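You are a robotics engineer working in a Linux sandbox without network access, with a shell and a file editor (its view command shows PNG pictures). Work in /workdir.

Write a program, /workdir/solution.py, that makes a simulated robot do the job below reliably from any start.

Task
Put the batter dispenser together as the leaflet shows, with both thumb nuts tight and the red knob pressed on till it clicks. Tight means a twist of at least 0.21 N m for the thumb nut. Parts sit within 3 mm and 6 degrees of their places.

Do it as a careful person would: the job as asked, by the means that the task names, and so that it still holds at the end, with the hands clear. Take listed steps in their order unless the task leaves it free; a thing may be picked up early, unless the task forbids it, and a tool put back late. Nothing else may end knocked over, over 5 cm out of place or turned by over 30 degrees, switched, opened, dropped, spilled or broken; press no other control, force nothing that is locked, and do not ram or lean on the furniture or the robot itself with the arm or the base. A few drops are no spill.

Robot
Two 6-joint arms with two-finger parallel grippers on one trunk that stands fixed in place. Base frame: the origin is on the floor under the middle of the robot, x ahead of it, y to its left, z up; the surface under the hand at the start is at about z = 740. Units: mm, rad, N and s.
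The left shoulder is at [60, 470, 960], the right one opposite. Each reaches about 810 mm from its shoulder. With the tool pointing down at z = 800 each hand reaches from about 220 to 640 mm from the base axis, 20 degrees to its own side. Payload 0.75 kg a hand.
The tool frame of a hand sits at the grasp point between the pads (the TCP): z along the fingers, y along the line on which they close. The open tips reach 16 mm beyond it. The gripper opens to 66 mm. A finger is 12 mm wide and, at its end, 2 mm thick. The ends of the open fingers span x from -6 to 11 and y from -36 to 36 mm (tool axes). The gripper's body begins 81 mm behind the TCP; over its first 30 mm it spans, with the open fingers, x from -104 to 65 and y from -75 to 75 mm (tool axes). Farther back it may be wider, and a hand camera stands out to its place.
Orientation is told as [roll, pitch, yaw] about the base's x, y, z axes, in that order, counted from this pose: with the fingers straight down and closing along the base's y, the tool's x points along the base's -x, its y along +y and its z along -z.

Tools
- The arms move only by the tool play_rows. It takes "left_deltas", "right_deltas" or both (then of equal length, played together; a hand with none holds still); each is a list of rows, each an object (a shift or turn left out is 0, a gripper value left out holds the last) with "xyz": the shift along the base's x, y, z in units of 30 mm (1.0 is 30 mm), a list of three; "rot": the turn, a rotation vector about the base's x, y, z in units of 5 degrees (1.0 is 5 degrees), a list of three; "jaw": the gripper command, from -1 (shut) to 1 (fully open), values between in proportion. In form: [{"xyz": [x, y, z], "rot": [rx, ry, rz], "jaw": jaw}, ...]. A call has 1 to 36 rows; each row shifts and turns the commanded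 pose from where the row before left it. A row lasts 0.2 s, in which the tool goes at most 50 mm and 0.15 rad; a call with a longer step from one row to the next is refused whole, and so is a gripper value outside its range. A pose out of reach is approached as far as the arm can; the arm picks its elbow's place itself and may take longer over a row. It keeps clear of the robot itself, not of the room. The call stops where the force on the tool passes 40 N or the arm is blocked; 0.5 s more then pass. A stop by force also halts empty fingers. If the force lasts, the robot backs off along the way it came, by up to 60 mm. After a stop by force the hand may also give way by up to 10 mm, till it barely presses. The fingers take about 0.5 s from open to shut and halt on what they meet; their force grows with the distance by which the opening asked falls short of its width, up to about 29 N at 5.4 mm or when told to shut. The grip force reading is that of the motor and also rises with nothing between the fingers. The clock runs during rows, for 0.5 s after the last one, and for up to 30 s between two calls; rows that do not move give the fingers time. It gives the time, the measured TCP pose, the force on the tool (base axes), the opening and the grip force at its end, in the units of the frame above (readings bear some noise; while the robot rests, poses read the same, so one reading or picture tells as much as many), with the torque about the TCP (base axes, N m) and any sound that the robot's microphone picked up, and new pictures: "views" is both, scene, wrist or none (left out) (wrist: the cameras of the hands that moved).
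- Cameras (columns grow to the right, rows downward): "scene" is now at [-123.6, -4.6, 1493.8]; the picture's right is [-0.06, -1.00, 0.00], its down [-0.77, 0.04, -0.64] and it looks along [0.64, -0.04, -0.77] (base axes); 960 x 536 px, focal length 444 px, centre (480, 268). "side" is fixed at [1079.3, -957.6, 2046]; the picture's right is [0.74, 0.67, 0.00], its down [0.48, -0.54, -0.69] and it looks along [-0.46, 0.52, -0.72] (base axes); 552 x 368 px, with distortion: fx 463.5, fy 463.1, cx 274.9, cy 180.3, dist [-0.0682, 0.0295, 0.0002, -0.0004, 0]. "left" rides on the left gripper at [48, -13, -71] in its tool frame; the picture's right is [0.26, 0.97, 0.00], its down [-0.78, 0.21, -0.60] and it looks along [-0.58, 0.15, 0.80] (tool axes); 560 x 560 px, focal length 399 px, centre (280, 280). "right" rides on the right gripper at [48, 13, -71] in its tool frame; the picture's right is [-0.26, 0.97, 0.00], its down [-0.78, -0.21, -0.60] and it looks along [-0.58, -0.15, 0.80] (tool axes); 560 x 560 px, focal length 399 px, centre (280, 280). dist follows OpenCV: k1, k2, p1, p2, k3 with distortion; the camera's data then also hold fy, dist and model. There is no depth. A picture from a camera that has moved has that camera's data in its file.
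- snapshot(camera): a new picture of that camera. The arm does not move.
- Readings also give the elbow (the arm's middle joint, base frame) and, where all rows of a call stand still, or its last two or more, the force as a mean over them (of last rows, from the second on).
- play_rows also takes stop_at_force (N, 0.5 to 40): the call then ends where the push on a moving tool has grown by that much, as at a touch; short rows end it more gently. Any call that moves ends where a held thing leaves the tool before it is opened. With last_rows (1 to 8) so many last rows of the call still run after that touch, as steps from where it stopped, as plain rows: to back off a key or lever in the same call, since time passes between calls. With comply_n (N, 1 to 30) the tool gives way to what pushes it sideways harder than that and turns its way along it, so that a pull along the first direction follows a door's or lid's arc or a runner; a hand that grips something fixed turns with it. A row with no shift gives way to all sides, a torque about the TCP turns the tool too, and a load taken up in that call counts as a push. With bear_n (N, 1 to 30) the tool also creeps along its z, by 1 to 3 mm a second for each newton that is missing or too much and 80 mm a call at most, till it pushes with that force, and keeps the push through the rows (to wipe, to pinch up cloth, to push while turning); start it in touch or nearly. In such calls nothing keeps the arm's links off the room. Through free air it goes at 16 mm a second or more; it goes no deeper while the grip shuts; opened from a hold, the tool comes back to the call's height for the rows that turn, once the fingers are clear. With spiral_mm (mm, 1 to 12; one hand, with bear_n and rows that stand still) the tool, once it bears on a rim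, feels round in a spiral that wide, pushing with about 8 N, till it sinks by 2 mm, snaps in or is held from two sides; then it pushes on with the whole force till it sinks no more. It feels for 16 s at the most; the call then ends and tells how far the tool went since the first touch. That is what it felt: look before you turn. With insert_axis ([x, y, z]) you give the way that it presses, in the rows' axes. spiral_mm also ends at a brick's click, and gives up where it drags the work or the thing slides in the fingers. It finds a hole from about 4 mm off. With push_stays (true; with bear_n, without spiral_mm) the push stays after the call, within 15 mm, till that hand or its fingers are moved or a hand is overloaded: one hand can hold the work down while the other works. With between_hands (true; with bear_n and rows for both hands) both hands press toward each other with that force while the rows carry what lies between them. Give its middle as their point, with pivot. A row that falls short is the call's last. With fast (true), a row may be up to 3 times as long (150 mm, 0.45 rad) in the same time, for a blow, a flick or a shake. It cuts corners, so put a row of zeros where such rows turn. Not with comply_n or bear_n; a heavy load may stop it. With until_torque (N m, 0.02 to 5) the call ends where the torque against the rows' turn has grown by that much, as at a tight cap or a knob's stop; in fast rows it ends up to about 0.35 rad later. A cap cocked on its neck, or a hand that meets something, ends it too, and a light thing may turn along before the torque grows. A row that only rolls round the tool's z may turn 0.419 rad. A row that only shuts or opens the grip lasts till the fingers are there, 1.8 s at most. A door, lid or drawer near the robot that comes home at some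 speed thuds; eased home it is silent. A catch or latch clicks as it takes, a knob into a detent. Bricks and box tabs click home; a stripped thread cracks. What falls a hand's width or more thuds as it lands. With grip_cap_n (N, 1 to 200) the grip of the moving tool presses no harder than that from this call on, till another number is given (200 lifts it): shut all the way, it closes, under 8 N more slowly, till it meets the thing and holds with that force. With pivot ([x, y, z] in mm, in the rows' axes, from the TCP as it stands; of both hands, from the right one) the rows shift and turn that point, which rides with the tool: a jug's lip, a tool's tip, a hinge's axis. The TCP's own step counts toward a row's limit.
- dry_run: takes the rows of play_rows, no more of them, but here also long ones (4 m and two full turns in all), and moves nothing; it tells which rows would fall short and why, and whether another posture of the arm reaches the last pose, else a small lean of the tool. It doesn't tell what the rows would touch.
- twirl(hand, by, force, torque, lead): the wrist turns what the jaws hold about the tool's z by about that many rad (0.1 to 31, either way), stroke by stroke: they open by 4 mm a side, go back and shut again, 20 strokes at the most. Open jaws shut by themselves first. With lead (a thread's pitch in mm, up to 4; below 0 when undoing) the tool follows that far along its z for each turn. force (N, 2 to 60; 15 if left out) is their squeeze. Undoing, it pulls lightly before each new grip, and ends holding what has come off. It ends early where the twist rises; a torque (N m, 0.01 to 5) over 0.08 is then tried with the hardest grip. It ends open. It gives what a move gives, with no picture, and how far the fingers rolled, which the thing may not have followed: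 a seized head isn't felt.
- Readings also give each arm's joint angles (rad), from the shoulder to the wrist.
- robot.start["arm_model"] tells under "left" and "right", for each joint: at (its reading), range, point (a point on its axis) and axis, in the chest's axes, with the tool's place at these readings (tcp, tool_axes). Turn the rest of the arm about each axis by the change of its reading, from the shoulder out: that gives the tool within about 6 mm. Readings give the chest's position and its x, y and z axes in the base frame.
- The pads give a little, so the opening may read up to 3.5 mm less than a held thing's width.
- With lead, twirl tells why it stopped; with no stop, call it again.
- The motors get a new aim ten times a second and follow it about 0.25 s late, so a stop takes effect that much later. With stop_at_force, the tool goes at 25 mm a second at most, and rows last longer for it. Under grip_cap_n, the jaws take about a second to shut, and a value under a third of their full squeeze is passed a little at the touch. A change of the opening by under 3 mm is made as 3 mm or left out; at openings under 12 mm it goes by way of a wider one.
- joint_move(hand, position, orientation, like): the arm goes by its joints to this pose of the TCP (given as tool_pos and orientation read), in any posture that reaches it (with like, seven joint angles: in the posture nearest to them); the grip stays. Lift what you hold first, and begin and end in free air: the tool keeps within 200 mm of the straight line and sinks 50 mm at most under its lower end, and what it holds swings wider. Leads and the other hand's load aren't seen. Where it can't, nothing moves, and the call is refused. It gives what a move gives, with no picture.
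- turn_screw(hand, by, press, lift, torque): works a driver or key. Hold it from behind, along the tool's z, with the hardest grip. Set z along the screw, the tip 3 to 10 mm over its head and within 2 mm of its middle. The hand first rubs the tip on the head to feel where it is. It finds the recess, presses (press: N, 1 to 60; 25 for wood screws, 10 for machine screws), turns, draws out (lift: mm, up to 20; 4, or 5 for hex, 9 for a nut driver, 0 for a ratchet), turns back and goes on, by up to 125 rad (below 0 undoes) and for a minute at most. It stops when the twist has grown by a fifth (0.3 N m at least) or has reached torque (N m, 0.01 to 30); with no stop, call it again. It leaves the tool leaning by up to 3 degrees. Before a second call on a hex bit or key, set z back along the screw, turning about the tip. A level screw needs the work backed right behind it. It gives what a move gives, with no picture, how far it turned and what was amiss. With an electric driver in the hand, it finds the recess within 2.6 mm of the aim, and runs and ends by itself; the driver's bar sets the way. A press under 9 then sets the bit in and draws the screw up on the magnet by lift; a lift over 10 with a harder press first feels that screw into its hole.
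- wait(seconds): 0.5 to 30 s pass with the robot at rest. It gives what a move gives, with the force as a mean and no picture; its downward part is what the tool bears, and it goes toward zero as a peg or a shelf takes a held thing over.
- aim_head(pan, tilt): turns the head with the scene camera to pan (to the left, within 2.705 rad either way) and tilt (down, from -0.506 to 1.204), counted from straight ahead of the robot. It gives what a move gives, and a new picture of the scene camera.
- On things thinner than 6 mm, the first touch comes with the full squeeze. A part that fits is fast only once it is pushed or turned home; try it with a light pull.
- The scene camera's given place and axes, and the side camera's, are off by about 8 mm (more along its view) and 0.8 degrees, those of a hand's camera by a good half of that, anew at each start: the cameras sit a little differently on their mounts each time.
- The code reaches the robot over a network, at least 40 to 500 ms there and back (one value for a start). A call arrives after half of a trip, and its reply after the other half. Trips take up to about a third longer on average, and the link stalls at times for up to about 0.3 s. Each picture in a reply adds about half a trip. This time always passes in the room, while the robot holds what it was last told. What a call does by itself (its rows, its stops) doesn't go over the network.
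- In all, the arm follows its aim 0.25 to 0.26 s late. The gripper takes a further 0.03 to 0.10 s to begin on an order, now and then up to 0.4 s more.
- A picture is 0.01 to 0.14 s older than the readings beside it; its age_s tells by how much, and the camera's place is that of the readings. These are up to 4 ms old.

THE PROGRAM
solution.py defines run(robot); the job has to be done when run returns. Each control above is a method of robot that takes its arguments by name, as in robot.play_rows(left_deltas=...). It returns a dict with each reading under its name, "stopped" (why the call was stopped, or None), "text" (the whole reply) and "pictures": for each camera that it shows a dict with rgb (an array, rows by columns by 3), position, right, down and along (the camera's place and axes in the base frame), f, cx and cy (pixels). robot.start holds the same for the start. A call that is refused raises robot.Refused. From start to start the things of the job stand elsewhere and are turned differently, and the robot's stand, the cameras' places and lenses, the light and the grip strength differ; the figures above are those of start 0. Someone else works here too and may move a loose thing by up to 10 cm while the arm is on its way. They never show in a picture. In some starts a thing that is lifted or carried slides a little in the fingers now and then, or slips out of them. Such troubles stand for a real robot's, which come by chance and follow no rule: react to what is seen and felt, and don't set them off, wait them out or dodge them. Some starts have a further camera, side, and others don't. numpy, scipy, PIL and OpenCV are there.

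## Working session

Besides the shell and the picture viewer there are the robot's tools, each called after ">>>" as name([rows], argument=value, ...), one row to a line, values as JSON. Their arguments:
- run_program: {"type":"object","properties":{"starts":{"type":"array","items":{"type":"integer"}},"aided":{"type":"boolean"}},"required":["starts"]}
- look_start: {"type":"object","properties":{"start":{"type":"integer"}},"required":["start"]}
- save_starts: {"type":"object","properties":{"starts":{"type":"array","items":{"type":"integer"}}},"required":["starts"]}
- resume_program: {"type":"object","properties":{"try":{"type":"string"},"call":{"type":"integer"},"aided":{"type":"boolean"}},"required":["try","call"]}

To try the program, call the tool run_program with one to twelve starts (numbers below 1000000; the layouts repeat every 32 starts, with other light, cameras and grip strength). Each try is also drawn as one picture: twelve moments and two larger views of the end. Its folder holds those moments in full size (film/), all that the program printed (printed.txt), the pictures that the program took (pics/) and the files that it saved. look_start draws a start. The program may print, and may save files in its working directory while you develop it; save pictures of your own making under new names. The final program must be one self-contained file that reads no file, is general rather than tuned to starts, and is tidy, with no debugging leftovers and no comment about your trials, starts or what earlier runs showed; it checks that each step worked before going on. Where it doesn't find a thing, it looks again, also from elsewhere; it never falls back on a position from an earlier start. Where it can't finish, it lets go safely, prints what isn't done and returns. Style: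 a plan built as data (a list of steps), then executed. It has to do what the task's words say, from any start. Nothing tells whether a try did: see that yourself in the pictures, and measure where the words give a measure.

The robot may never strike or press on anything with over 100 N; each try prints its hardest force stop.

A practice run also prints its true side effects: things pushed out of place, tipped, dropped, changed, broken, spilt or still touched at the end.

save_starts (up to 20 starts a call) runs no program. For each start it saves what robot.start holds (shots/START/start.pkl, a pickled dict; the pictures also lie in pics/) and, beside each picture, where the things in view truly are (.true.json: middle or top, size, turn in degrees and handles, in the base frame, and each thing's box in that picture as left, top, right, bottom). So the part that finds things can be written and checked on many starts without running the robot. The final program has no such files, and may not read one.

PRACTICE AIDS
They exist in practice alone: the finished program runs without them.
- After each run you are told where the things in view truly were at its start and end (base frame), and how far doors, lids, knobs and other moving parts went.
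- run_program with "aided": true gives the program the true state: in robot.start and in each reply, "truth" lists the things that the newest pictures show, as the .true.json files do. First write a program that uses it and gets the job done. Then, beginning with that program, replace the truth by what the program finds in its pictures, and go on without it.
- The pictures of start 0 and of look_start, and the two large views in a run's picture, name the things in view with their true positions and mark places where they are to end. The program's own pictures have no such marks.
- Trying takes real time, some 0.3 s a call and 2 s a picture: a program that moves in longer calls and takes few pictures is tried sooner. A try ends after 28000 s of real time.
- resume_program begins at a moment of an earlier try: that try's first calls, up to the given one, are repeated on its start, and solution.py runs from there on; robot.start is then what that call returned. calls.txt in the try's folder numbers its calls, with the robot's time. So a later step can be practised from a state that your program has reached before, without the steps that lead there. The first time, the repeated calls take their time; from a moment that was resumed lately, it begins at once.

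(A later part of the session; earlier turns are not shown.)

```bash
cd /workdir; ls; wc -l src/*.py; cat src/80_build.py
```

```text
__pycache__
dev
final.py
last.sh
mk.sh
pics
runs
shots
solution.py
src
start0
tmp
   158 src/10_base.py
   135 src/20_shape.py
    75 src/25_parts.py
   149 src/30_view.py
   206 src/32_fit.py
    51 src/35_calib.py
   197 src/40_arm.py
   101 src/50_room.py
   121 src/55_kinds.py
   145 src/60_cell.py
   184 src/65_eyes.py
   154 src/70_skills.py
   418 src/80_build.py
    58 src/90_plan.py
  2152 total


# ---------------------------------------------------------------- putting parts together

SNUG = 0.14  # N m; a nut that runs freely takes less
SQUEEZE = 28  # N; fingers that grip harder may drag the base round rather than slip on a tight nut


class Gate(NamedTuple):
    """Where a part that is lowered onto its seat first meets its `host`: at the host's `marks`, `height` above the seat."""
    host: str
    height: float
    marks: list


class Seat(NamedTuple):
    """A part's place in the base's frame, the gates on its way down, and the `host` that then bears it.

    It is aimed to `within` mm, let go `drop` above its place, and may then sink by `sinks`.
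    """
    part: str
    at: tuple
    gates: list
    host: str = "base"
    drop: float = 0.0
    within: float = 0.7
    sinks: float = 0.0

    @property
    def home(self):
        return next(gate for gate in self.gates if gate.host == self.host)


class Builder(Hands):
    """Does the steps of the plan."""

    def line_up(self, thing, arm, gate, scale=1.0):
        """Looks at a part and a gate with both hands and fits the two to each other; tells whether the part was seen."""
        base, host = self.named("base"), self.named(gate.host)
        marks, views = carry(host.pose, gate.marks), [arm.look()]
        for mark in sorted(marks, key=lambda mark: norm(mark - arm.other.tool[:3, 3])):
            near = mark + 8 * unit(views[0].eye - mark)
            eyes = [views[0].eye] if views[0].sees(near[None], self.scenery(), 20)[0] else []
            for _ in range(2 - len(eyes) if len(marks) == 1 else 1):
                views += self.watch(arm.other, mark, eyes) or self.watch(arm.other, mark + 15 * UP, eyes)
                eyes.append(views[-1].eye)
        self.agree(views, marks.mean(0))
        self.refit(base, views, (1, 4, 11), 0.42)
        if base.missed:
            self.doubted = True
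            raise Trouble("the base is not where it was")
        if host is not base:
            self.refit(host, views, (1, 4), 0.42)
        if not self.refit(thing, views, (scale, 4, 10)):
            return False
        guesses = [host.guess(), thing.guess()]
        polish(guesses, views, self.screens(thing, host), marks, reaches=(4, 3, 2, 2))
        self.put(host, guesses[0].pose)
        self.put(thing, guesses[1].pose)
        note("  lined", guesses[0].moved, guesses[1].moved)
        return True

    def find_base(self):
        """Finds the base anew if it has been missed, and sees that the rod stands upright while no bar holds it."""
        base, rod = self.named("base"), self.named("rod")
        if self.doubted and not self.refit(base, self.look_round(base.centre, 230), (2, 6, 14), 0.5):
            self.put(base, self.search_base(base))
        if self.doubted and rod.host:
            self.put(rod, base.pose @ frame(ROD_SEAT))
            if any(thing.name == "bar" for thing in self.things):
                self.refit(rod, self.look_round(carry(rod.pose, ROD_TIP) - 40 * UP, 170), (2, 6, 14, 22), enough=1)
            if tilt_of(rod.pose) > 6:
                self.straighten(rod, base.pose @ frame(ROD_SEAT))
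        self.doubted = False
        return base

    def straighten(self, rod, upright):
        """Takes a rod that leans in the funnel by its top, and swings it upright."""
        clutter = self.clutter(without=[thing for thing in self.things if rod in (thing, thing.host)])
        costs = np.array([self.carry_costs(rod, arm, rod.pose, upright[None], 5, clutter)[0] for arm in self.arms])
        arm, grip = self.arms[costs.min(1).argmin()], rod.kind.grips[costs.min(0).argmin()]
        note("straighten", arm.name, costs.min(), tilt_of(rod.pose))
        if costs.min() == np.inf:
            raise Trouble("the rod leans where no hand can take it")
        if self.held(arm):
            self.put_aside(self.held(arm))
        self.park(arm.other)
        self.travel(arm, rod.pose @ grip @ frame([0, 0, -45]), rod.kind.opening)
        self.refit(rod, [arm.look()], (1, 3))
        self.close_on(rod, arm, grip)
        swing = [nudge(rod.pose, share * gap(raised(upright, 1), rod.pose)) for share in np.linspace(0.2, 1, 5)]
        arm.follow(arm.joints(np.array(swing) @ grip), 4, pressing=True)
        arm.grip(rod.kind.opening)
        self.put(rod, upright)
        self.withdraw(arm)

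    def search_base(self, base):
        """The pose of a base that has been moved, sought from above all that may stand on it."""
        things, fixtures, bare = self.things, self.fixtures, Thing("base")
        top = max(carry(thing.pose, thing.shape.skin)[:, 2].max() for thing in things if thing is base or thing.host)
        self.things = [thing for thing in things if thing is not base and not thing.host]
        self.fixtures = np.vstack([fixtures, grid(*[np.arange(-180, 181, 15)] * 2, [0]) + [*base.centre[:2], top]])
        try:
            if not self.seek(bare, base.centre, 130, 300):
                raise Trouble("the base is nowhere to be seen")
        finally:
            self.things, self.fixtures = things, fixtures
        return max(bare.pose @ base.kind.turns, key=lambda pose: pose[:, 0] @ base.pose[:, 0])

    def target(self, seat, gate, turned):
        """Where the part is to end: on the base's seat, or wherever the loose thing that it goes over stands."""
        T = self.named("base").pose @ frame(seat.at) @ turned
        if gate.host != "base":
            T[:2, 3] = carry(self.named(gate.host).pose, gate.marks[0])[:2]
        return T

    def approach(self, seat):
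        """The pose in which a part is let go, and how high above that it is brought in."""
        return self.named("base").pose @ frame(seat.at + seat.drop * UP), seat.gates[0].height + 16 - seat.drop

    def choose(self, seat, taken=()):
        """The loose part for a seat: of two like ones, that which lies farther along the base's x axis."""
        loose = [thing for thing in self.things if thing.name == seat.part and not thing.host and thing not in taken]
        for thing in loose:
            self.locate(thing)
        return max(loose, key=lambda thing: (thing.arm is not None, thing.centre @ self.named("base").pose[:3, 0]))

    def make_room(self, seats):
        """Moves each part that could not be fetched once the assembly has grown."""
        base, built, taken = self.named("base"), [], []
        base.pose = max(base.pose @ base.kind.turns, key=lambda pose: pose[:2, 0] @ [0.6, 0.8])
        for seat in seats:
            thing, (end, rise) = self.choose(seat, taken), self.approach(seat)
            if thing.arm:
                self.put_aside(thing)
            now, then = (self.best_carry(thing, thing.pose, end, rise, self.clutter(without=taken + [thing], more=more))[0]
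                         for more in ([], built))
            note("room", thing.name, now, then)
            if thing.shape.radius < 40 and then > max(now + 3, 7) or then > now + 20:
                self.relay(thing, end, rise, built, then)
            built.append((thing.shape, base.pose @ frame(seat.at)))
            taken.append(thing)

    def scrub(self, thing, pose):
        """Rubs the held part round in a small spiral, and to and fro, while pressing it toward `pose`."""
        twist = min(3, 60 / norm(thing.shape.skin[:, :2], axis=1).max())
        path = [nudge(pose, np.r_[spin(angle) @ [min(0.5 + angle / 350, 2), 0, 0], 0, 0, twist * np.sin(angle / 25)])
                for angle in range(0, 900, 30)]
        arm = thing.arm
        arm.play(arm.reachable(arm.joints(np.array(path + [pose]) @ inverse(thing.pose))), pressing=True)

    def pass_gate(self, thing, seat, gate, turned):
        """Aims the held part at a gate and lowers it through, trying again a little aside where it catches."""
        arm, rod = thing.arm, self.named("rod")

        def entry(height):
            return frame(offset + (gate.height + height) * UP) @ self.target(seat, gate, turned)

        def sinks(depth, needed):
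            arm.slide(entry(-depth) @ inverse(thing.pose), 1.5, pressing=True)
            note("peck", gap(thing.world, entry(0)), arm.reading("force"))
            if gap(entry(0), thing.world)[2] < needed:
                self.scrub(thing, entry(1 - depth))
                note("scrub", gap(thing.world, entry(0)), arm.reading("force"))
            return gap(entry(0), thing.world)[2] >= needed

        for attempt in range(8):
            offset = spin(137.5 * attempt) @ [0.65 * max(attempt - 1, 0) ** 0.5, 0, 0]
            for _ in range(3):
                before = entry(0) @ inverse(thing.pose)
                self.feel(thing)
                if not self.line_up(thing, arm, gate):
                    raise Trouble(f"the {thing.name} is not to be seen in the hand")
                if gate.host == "rod" and gate.height > 6 and (rod.missed or tilt_of(rod.pose) > 6):
                    raise Trouble("the rod leans")
                change = norm(gap(entry(0) @ inverse(thing.pose), before))
                if change > 15:
                    raise Trouble(f"the {thing.name} has shifted")
                self.make_way(arm, entry(-5) @ inverse(thing.pose))
                arm.slide(entry(7) @ inverse(thing.pose), 8)
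                if change < 4:
                    break
            arm.slide(entry(3) @ inverse(thing.pose), 8)
            arm.settle(entry(3) @ inverse(thing.pose), seat.within, 3)
            note("hover", gap(thing.world, entry(0)))
            if sinks(5, 1.5) and (gate.height < 6 or sinks(11, 6)):
                return
            arm.slide(raised(arm.tool, 7), 4)
        raise Trouble(f"the {thing.name} does not go in")

    def sits(self, thing, arm, seat, turned, above, aside=4):
        """Looks whether a part is on its seat, or at most `above` over it and `aside` beside it."""
        seen = self.line_up(thing, arm, seat.home, 1.7)
        off = gap(thing.world, self.target(seat, seat.home, turned))
        note("sits", thing.name, seen, off)
        return seen and norm(off[:2]) < aside and -seat.sinks - 4 < off[2] < above and tilt_of(turned @ inverse(thing.world)) < 14

    def lower(self, thing, seat, turned):
        """Takes the held part down through its gates; it is lifted out again if it does not get to its seat."""
        arm, first = thing.arm, seat.gates[0]
        try:
            for gate in seat.gates:
                self.pass_gate(thing, seat, gate, turned)
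            for attempt in range(3):
                end = raised(self.target(seat, seat.gates[-1], turned), seat.drop or -2)
                self.make_way(arm, end @ inverse(thing.pose))
                arm.slide(end @ inverse(thing.pose), 2.5, pressing=True)
                if gap(thing.world, end)[2] > 6 and attempt != 1:
                    self.scrub(thing, raised(end, gap(thing.world, end)[2] - 4))
                    continue
                self.feel(thing)
                if self.sits(thing, arm, seat, turned, 3 * seat.drop + 4, 6):
                    return
            raise Trouble(f"the {thing.name} did not reach its seat")
        except Trouble:
            self.doubted = True
            if thing.arm:
                height = gap(thing.world, self.target(seat, first, turned))[2]
                self.park(arm.other)
                arm.slide(raised(arm.tool, max(first.height + 14 - height, 5)), 5)
            raise

    def mount(self, seat):
        """Takes a loose part to its seat, and makes sure that it stays there."""
        base = self.find_base()
        thing, (end, rise), first = self.choose(seat), self.approach(seat), seat.gates[0]
        turned, arm = inverse(end) @ self.fetch(thing, end, rise), thing.arm
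        self.travel(arm, raised(self.target(seat, first, turned), first.height + 12) @ inverse(thing.pose))
        self.lower(thing, seat, turned)
        self.let_go(thing)
        thing.pose = self.target(seat, seat.home, np.eye(4))
        if not any(self.sits(thing, arm, seat, np.eye(4), 3) for _ in range(2)):
            self.doubted = True
            raise Trouble(f"the {thing.name} did not stay in its seat")
        thing.host = self.named(seat.host)
        if thing.host is base and thing.name not in ("rod", "nut"):
            base.shape = base.shape.plus(thing.shape, seat.at)
            self.things.remove(thing)

    def mounted(self, seat):
        """The part on a seat, which is put there first if it is missing."""
        place = carry(self.find_base().pose, seat.at)
        for thing in self.things:
            if thing.name == seat.part and thing.host and norm(thing.pose[:3, 3] - place) < 50:
                return thing
        self.mount(seat)
        return self.mounted(seat)

    def stroke(self, nut, counts, slant):
        """The arm and the row of tool poses, in the nut's frame, that give the nut the best turn.

        The row has one of the `counts` of poses; `slant` is what each degree of the tool's lean counts against it.
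        """
        clutter, best = self.clutter(without=[nut]), (-np.inf, None, None)
        leans, headings = np.arange(0, 51, 10), np.arange(360, -180, -15)
        grips = holds([12], headings, leans, short=3.2).reshape(len(headings), len(leans), 4, 4).swapaxes(0, 1)
        for arm in self.arms:
            for lean, row, costs in zip(leans, grips, self.strain(arm, nut.pose @ grips, 44, clutter, 10, 30)):
                for start, count in product(range(24), counts):
                    merit = count / 2 - costs[start:start + count].max() - slant * lean
                    best = max(best, (merit, arm, row[start:start + count]), key=lambda choice: choice[0])
        if best[1] is None:
            raise Trouble("no hand can turn the nut")
        return best[1:]

    def nut_height(self, nut):
        """How far a nut still is from lying on the bar."""
        return inverse(nut.host.pose)[2] @ nut.pose[:, 3] - NUT_TIGHT

    def sight(self, nut, arm):
        """Betters the place of an upright nut by the hand's own camera."""
        upright = nut.pose[:3, :3]
        self.refit(nut, [arm.look()], (1, 3), 0.45, 0.6)
        nut.pose = frame(nut.centre - upright @ nut.shape.middle, upright)

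    def grip_nut(self, nut, arm, grip):
        """Shuts the fingers on a nut's rim, and tries again if they catch on something else."""
        for _ in range(2):
            arm.slide(nut.pose @ grip, 8)
            arm.settle(nut.pose @ grip, 1.2, 3)
            width = arm.grip(0, SQUEEZE)
            if abs(width - nut.kind.width) < 1.6:
                return
            arm.grip(44)
            arm.slide(nut.pose @ grip @ frame([0, 0, -30]), 8)
            self.sight(nut, arm)
        self.withdraw(arm)
        self.doubted = True
        if width < 10 and not self.refit(nut, self.look_round(nut.centre, 130), good=0.45):
            nut.lose()
        raise Trouble("the fingers missed the nut")

    def turn_back(self, nut, arm, grips):
        """Lets go of a nut and goes back along the grips; where the hand was drawn aside, it looks for the nut anew."""
        turns = -gap(arm.tool, nut.pose @ grips[0])[5] / 360
        aside = norm((carry(arm.tool, PAD) - nut.centre)[:2])
        note("turn", turns * 360, aside, arm.torque, (self.bench.reply["stopped"] or "")[:60])
        nut.pose = raised(nut.pose, -min(turns, max(self.nut_height(nut), 0)))
        arm.grip(44)
        arm.follow(arm.joints(nut.pose @ grips[:max(1, int(24 * turns))][::-1]))
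        if aside > 3.5:
            self.sight(nut, arm)

    def run_down(self, nut, arm, grips):
        """Spins a nut down for a few turns, or until it resists; tells whether it does."""
        stiff = 0
        for _ in range(80 // (len(grips) - 1)):
            self.grip_nut(nut, arm, grips[0])
            stiff = 0 if arm.follow(arm.joints(nut.pose @ grips[1:]), pressing=True, until_torque=SNUG) else stiff + 1
            self.turn_back(nut, arm, grips)
            if stiff == 2 or stiff and self.nut_height(nut) < 1:
                return True
        return False

    def pull(self, nut, arm, grips):
        """Turns a nut on bit by bit, so that the fingers catch on its flutes; gives the twist that it bore."""
        self.grip_nut(nut, arm, grips[0])
        twists, widths = [], []
        for angle in range(3, 15 * len(grips) - 14, 3):
            arm.slide(nut.pose @ frame(R=spin(-angle)) @ grips[0], pressing=True)
            twists.append(arm.torque)
            widths.append(arm.opening)
        note("pull", np.sort(twists)[-2], np.ptp(widths), np.round(100 * np.array(twists)).astype(int), np.array(widths))
        self.turn_back(nut, arm, grips)
        return np.sort(twists)[-2]

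    def go_to_nut(self, nut, seat, counts, slant=0.0):
        """Brings an open hand to the start of the best stroke on a nut; gives the arm and the stroke."""
        height = np.clip(NUT_TIGHT + self.nut_height(nut), NUT_TIGHT, seat.at[2])
        nut.pose = nut.host.pose @ frame([*seat.at[:2], height])
        arm, grips = self.stroke(nut, counts, slant)
        note("stroke", arm.name, len(grips), np.degrees(np.arccos(-grips[0, 2, 2])))
        self.park(arm.other)
        self.travel(arm, nut.pose @ grips[0] @ frame([0, 0, -30]), 44)
        self.sight(nut, arm)
        return arm, grips

    def leave_nut(self, nut, arm, seat):
        """Takes the hand off a nut, and looks how far down it is."""
        self.withdraw(arm)
        if not self.sits(nut, arm, seat, np.eye(4), 3):
            self.doubted = True
            raise Trouble("the nut is not to be seen on its stud")

    def screw_down(self, seat):
        """Screws a nut down until it lies on the bar."""
        nut = self.mounted(seat)
        for _ in range(6):
            arm, grips = self.go_to_nut(nut, seat, range(4, 10))
            resists = self.run_down(nut, arm, grips)
            self.leave_nut(nut, arm, seat)
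            if resists and self.nut_height(nut) < 1.6:
                return
        raise Trouble("the nut does not go down")

    def tighten(self, seat, torque):
        """Pulls a nut up until it has borne the torque twice running."""
        nut = self.mounted(seat)
        if self.nut_height(nut) > 1.6:
            self.screw_down(seat)
        arm, grips = self.go_to_nut(nut, seat, [4], 0.08)
        twists = [self.pull(nut, arm, grips) for _ in range(3)]
        while min(twists[-2:]) < torque and len(twists) < 6:
            twists.append(self.pull(nut, arm, grips))
        self.leave_nut(nut, arm, seat)
        if min(twists[-2:]) < torque:
            self.screw_down(seat)
            raise Trouble("the nut did not come tight")

    def press(self, seat):
        """Presses the knob with the shut fingertips, ever harder, until it clicks."""
        knob, rod = self.mounted(seat), self.named("rod")
        tips = np.array([frame(carry(rod.pose, KNOB_TOP), pointing(heading, lean)) @ frame([-4 - min(0.3 * lean, 3), 0, -16])
                         for heading in ROUND for lean in (0, 10, 20, 30, 40)])
        costs = np.array([self.strain(arm, tips, 0, self.clutter(without=[knob]), 15, 20) for arm in self.arms])
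        if costs.min() == np.inf:
            raise Trouble("no hand can press the knob")
        arm, T = self.arms[costs.min(1).argmin()], tips[costs.min(0).argmin()]
        note("press", arm.name, costs.min(), np.degrees(np.arccos(-T[2, 2])))
        self.park(arm.other)
        self.travel(arm, raised(T, 18), 0)
        arm.slide(raised(T, 5), 5)
        arm.settle(raised(T, 5), 1)
        aim, unloaded = T, arm.reading("force")[2]
        while not self.clicked() and arm.reading("force")[2] - unloaded < 36 and gap(T, arm.tool)[2] < 12 and gap(T, aim)[2] < 90:
            drift = gap(T, arm.tool) * [1, 1, 0, 1, 1, 1]
            aim = raised(nudge(aim, 0.8 * drift), -4)
            note("pressing", gap(arm.tool, T), gap(aim, T), arm.reading("force"))
            if not arm.play(arm.line(nudge(aim, np.r_[0, 0, 2, 0, 0, 0]), aim), pressing=True):
                break
        arm.play(arm.line(arm.place(arm.aim), raised(T, 18)), pressing=True)
        if not self.clicked():
            arm.grip(66)
            if not self.sits(knob, arm, seat, np.eye(4), 3):
                knob.lose()
            raise Trouble("the knob did not click")

    def clicked(self):
        return any(word in sound for sound in self.bench.sounds for word in ("snap", "click"))

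    def recover(self, afresh):
        """Gets the hands clear after trouble; to start `afresh`, what they hold is set down."""
        for arm in self.arms:
            if not self.held(arm) and norm(gap(arm.tool, arm.rest)[:3]) > 30:
                self.withdraw(arm)
                self.park(arm)
        for thing in [thing for thing in self.things if thing.arm]:
            self.feel(thing)
            if afresh:
                self.put_aside(thing)

    def stand_clear(self):
        """Sets down what the hands hold, and parks them."""
        for arm in 2 * self.arms:
            with suppress(Trouble, ValueError):
                if self.held(arm):
                    self.put_aside(self.held(arm))
            self.park(arm)
```

```bash
cd /workdir; cat src/30_view.py; cat tmp/t10.py; cat tmp/ed.py
```

```text
# ---------------------------------------------------------------- pictures

FINGER = np.array([(-1, 0.3, 16), (8.5, 0.3, 16), (-1, 2, 16), (8.5, 2, 16),
                   (-15, 3, -55), (31, 3, -55), (-12, 25, -55), (27, 25, -55)])


def fingers(opening):
    """The corners of each finger in the tool's frame."""
    return [(FINGER + [0, opening / 2, 0]) * [1, side, 1] for side in (-1, 1)]


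def behind(points, eye, faces):
    """Which of the points a convex body with these faces hides from `eye`."""
    at, end = points @ faces[:, :3].T + faces[:, 3], faces[:, :3] @ eye + faces[:, 3]
    share = at / (at - end + 1e-12)
    return np.where(at >= end, share, 0).max(1, initial=0) < np.where(at < end, share, 1).min(1, initial=1)


def finger_mask(project, opening, size):
    """The pixels that the hand leaves free; `project` takes points in the tool's frame."""
    hand = np.zeros(size, np.uint8)
    for corners in fingers(opening):
        cv2.fillConvexPoly(hand, cv2.convexHull(project(corners).astype(np.int32)), 1)
    hand[int(420 + 2 * opening):] = 1
    return cv2.dilate(hand, np.ones((13, 13), np.uint8)) == 0


def pick_pixels(image, pixels, *planes):
    """The image's values at the nearest pixels that it has."""
    x, y = (np.clip(pixels[..., i] + 0.5, 0, image.shape[-1 - i] - 1).astype(int) for i in (0, 1))
    return image[(*planes, y, x)]


class View:
    """A hand camera's picture, with the joint angles of both arms when it was taken."""

    def __init__(self, reply, arm):
        picture = reply["pictures"][arm.name]
        self.arm, self.rgb, self.f = arm, picture["rgb"], picture["f"]
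        self.centre = np.array([picture["cx"], picture["cy"]]) - 0.5
        axes = np.c_[picture["right"], picture["down"], picture["along"]]
        self.joints = {a: a.links.read(reply) for a in (arm, arm.other)}
        self.openings = {a: reply[a.name + "_gripper_width"] for a in (arm, arm.other)}
        camera = frame(picture["position"], Rotation.from_matrix(axes).as_matrix())
        self.mount = inverse(arm.links.pose(self.joints[arm])) @ camera
        self.spots = self.distances = None
        self.locate()

    def locate(self):
        """Works out the camera's pose and what the arms hide, by their present calibration."""
        other = self.arm.other
        self.tools = {arm: arm.place(q) for arm, q in self.joints.items()}
        self.other_arm = arm_balls(other, self.joints[other], self.openings[other])
        self.other_fingers = [ConvexHull(carry(self.tools[other], corners)).equations for corners in fingers(self.openings[other])]
        self.move(np.zeros(6))
        self.free = finger_mask(lambda points: self.project(carry(self.tools[self.arm], points)),
                                self.openings[self.arm], self.rgb.shape[:2])

    def move(self, shift):
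        self.shift, self.camera = shift, nudge(self.arm.camera(self.joints[self.arm], self.mount), shift)
        self.eye = self.camera[:3, 3]

    def anchor(self, arm):
        """The frame in which a thing's pose is told: the room's, or that of the tool that holds it."""
        return np.eye(4) if arm is None else self.tools[arm]

    @property
    def soft(self):
        return cv2.GaussianBlur(self.rgb.astype(np.float32), (0, 0), 0.7)

    def slope(self, points, normals):
        """How far each point's image moves along its normal for each mm that the point moves."""
        Q = (points - self.eye) @ self.camera[:3, :3]
        return self.f / Q[:, 2:] * np.c_[normals, -(normals * Q[:, :2]).sum(1) / Q[:, 2]] @ self.camera[:3, :3].T

    def project(self, points):
        Q = (points - self.eye) @ self.camera[:3, :3]
        return self.f * Q[..., :2] / np.maximum(Q[..., 2:], 1e-3) + self.centre

    def rays(self, pixels):
        flat = (np.asarray(pixels, float) - self.centre) / self.f
        return unit(np.concatenate([flat, np.ones_like(flat[..., :1])], -1)) @ self.camera[:3, :3].T

    def shows(self, pixels, margin=3):
        size = np.array(self.free.shape[::-1])
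        return ((pixels > margin) & (pixels < size - 1 - margin)).all(-1) & pick_pixels(self.free, pixels)

    def sees(self, points, others, margin=3):
        """Which of the points are in the picture, with neither the shapes `others` nor an arm before them."""
        seen = self.shows(self.project(points), margin) & (norm(points - self.eye, axis=1) > 20)
        for faces in self.other_fingers:
            seen[seen] = ~behind(points[seen], self.eye, faces)
        seen[seen] = ~hidden(points[seen], self.eye, others, self.other_arm)
        return seen

    @cached_property
    def colours(self):
        """For each colour, how far (pixels) it is to the nearest patch of it."""
        red, green, blue = np.moveaxis(self.soft + 8, 2, 0)
        dim = red < 0.6 * np.percentile(red[self.free], 75)
        patches = {"red": red > 1.55 * np.maximum(green, blue), "teal": np.minimum(green, blue) > 1.1 * red,
                   "dark": dim & (red < 1.5 * blue) & (green < 1.25 * red)}
        patches = {name: ndimage.binary_erosion(patch & self.free) for name, patch in patches.items()}
        return {name: np.minimum(cv2.distanceTransform((~patch).astype(np.uint8), cv2.DIST_L2, 3), 255).astype(np.uint8)
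                for name, patch in patches.items()}

    def features(self):
        """Pixels and descriptions of the picture's distinct spots."""
        if self.spots is None:
            mask = ndimage.binary_erosion(self.free, iterations=8).astype(np.uint8)
            sift = cv2.SIFT_create(900, contrastThreshold=0.012)
            keys, marks = sift.detectAndCompute(cv2.cvtColor(self.rgb, cv2.COLOR_RGB2GRAY), mask)
            marks = np.sqrt(marks / marks.sum(1, keepdims=True)) if keys else None
            self.spots = np.array([key.pt for key in keys]).reshape(-1, 2) - 0.25, marks
        return self.spots

    def edge_distance(self, pixels, normals):
        """How far (pixels) it is to the nearest edge that runs the same way."""
        if self.distances is None:
            tone = np.log(cv2.GaussianBlur(self.soft, (0, 0), 0.9) + 25)
            dx, dy = (cv2.Sobel(tone, cv2.CV_32F, *order) / 8 for order in [(1, 0), (0, 1)])
            channel = (dx * dx + dy * dy).argmax(2)[..., None]
            dx, dy = (np.take_along_axis(d, channel, 2)[..., 0] for d in (dx, dy))
            least = max(0.009, 2.5 * np.median(np.hypot(dx, dy)[self.free]))
            edges = cv2.Canny((1e4 * dx).astype(np.int16), (1e4 * dy).astype(np.int16),
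                              1e4 * least, 1.6e4 * least, L2gradient=True) > 0
            way = np.arctan2(dy, dx) * 8 / np.pi
            self.distances = np.zeros((8,) + edges.shape, np.uint8)
            for k in range(8):
                like = edges & self.free & (abs((way - k + 4) % 8 - 4) < 1)
                far = cv2.distanceTransform((~like).astype(np.uint8), cv2.DIST_L2, 3)
                self.distances[k] = np.minimum(4 * far, 255)
        k = np.round(np.arctan2(normals[..., 1], normals[..., 0]) * 8 / np.pi).astype(int) % 8
        return pick_pixels(self.distances, pixels, k) / np.float32(4)

    def edges_across(self, pixels, normals, reach):
        """Offsets and strengths (0 to 1) of the edges met within `reach` along each normal."""
        steps = np.arange(-reach - 1.5, reach + 1.51, 0.5)
        line = pixels[:, None] + steps[:, None] * normals[:, None]
        along, soft = (normals[:, ::-1] * [-1, 1])[:, None], self.soft
        tones = sum(cv2.remap(soft, (line + a * along).astype(np.float32), None, cv2.INTER_CUBIC,
                              borderMode=cv2.BORDER_REPLICATE) for a in (-1.5, 0, 1.5)) / 3
        slope = np.sqrt(((tones[:, 2:] - tones[:, :-2]) ** 2).mean(2))
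        left, middle, right = slope[:, :-2], slope[:, 1:-1], slope[:, 2:]
        contrast = middle / (tones[:, 2:-2].mean(2) + 25)
        peak = (middle > left) & (middle >= right) & (contrast > 0.012)
        offset = steps[2:-2] + 0.25 * (left - right) / np.minimum(left - 2 * middle + right, -1e-9)
        return np.where(peak, offset, 0), np.where(peak, contrast / (contrast + 0.05), 0)

exec(open('/workdir/dev/o.py').read())
def tests(v):
    out={}
    s=v.soft+8; white=np.percentile(s[v.free],85,axis=0)
    for nm,(r,g,b),k in [('old',np.moveaxis(s,2,0),1.25),('wb1.3',np.moveaxis(s/white,2,0),1.3),('wb1.45',np.moveaxis(s/white,2,0),1.45),('none',np.moveaxis(s/white,2,0),99)]:
        dim=r<0.6*np.percentile(r[v.free],75)
        out[nm]=dim&(r<1.5*b)&(g<k*r)
    r,g,b=np.moveaxis(s,2,0); out['red']=r>1.55*np.maximum(g,b); out['teal']=np.minimum(g,b)>1.1*r
    r,g,b=np.moveaxis(s/white,2,0); out['redwb']=r>1.55*np.maximum(g,b); out['tealwb']=np.minimum(g,b)>1.1*r
    return {k:ndimage.binary_erosion(p&v.free) for k,p in out.items()},white
def one(run):
    L=load(run); S,SH=pickle.load(open(run+'/states.pkl','rb'))
    b=Bench(Dummy(dec(L[0]))); A={a.name:a for a in b.arms}
    done=int([l for l in open(run+'/notes.txt') if 'DONE find' in l][0].split(']')[0][1:]); st=[s for s in S if s[0]<=done][-1]
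    for a,(e,s) in zip(b.arms,st[1]): a.error,a.stand=e,s
    T=[(n,KINDS[n].shape,p) for n,k,p,a in st[2]]; R={}; area={}; W={h:[] for h in A}
    for i in range(1,66):
        for h in A:
            if h not in L[i]['pictures']: continue
            v=View(dec(L[i]),A[h]); t,w=tests(v); W[h].append(w/w[1])
            for k,p in t.items():
                area.setdefault(k,[]).append(p[v.free].mean()); D=cv2.distanceTransform((~p).astype(np.uint8),cv2.DIST_L2,3)
                for j,(n,sh,P) in enumerate(T):
                    if sh.colour!=('red' if k[:3]=='red' else 'teal' if k[:4]=='teal' else 'dark'): continue
                    c=carry(P,sh.middle)
                    if v.sees(c[None],[(x[1],x[2]) for x in T[:j]+T[j+1:]],10)[0]: R.setdefault(k,{}).setdefault(j,[]).append(pick_pixels(D,v.project(c))<9*v.f/norm(v.eye-c))
    return run[-11:]+' '+' '.join(f'{np.median(W[h],0)[0]:.2f},{np.median(W[h],0)[2]:.2f}' for h in A)+' '+' '.join(f"{k}:{min(np.mean(x) for x in R[k].values()):.1f}/{100*np.mean(area[k]):.0f}" for k in R)
from multiprocessing import Pool
runs=[r for r in sorted(glob.glob('/workdir/runs/0[34]*')) if os.path.exists(r+'/states.pkl') and os.path.exists(r+'/pics') and 'DONE find' in open(r+'/notes.txt').read()]
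runs=list({r.split('start')[1]:r for r in runs}.values())
with Pool(8) as p:
    for l in p.imap(one,runs): print(l,flush=True)
def sub(f,a,b):
    f=f if '/' in f else __import__('glob').glob(f'/workdir/src/{f}*')[0]
    s=open(f).read(); assert s.count(a)==1,(f,a,s.count(a)); open(f,'w').write(s.replace(a,b))
def between(f,a,b,new):
    f=f if '/' in f else __import__('glob').glob(f'/workdir/src/{f}*')[0]
    s=open(f).read(); i=s.index(a); j=s.index(b,i) if b else len(s); open(f,'w').write(s[:i]+new+s[j:])
```

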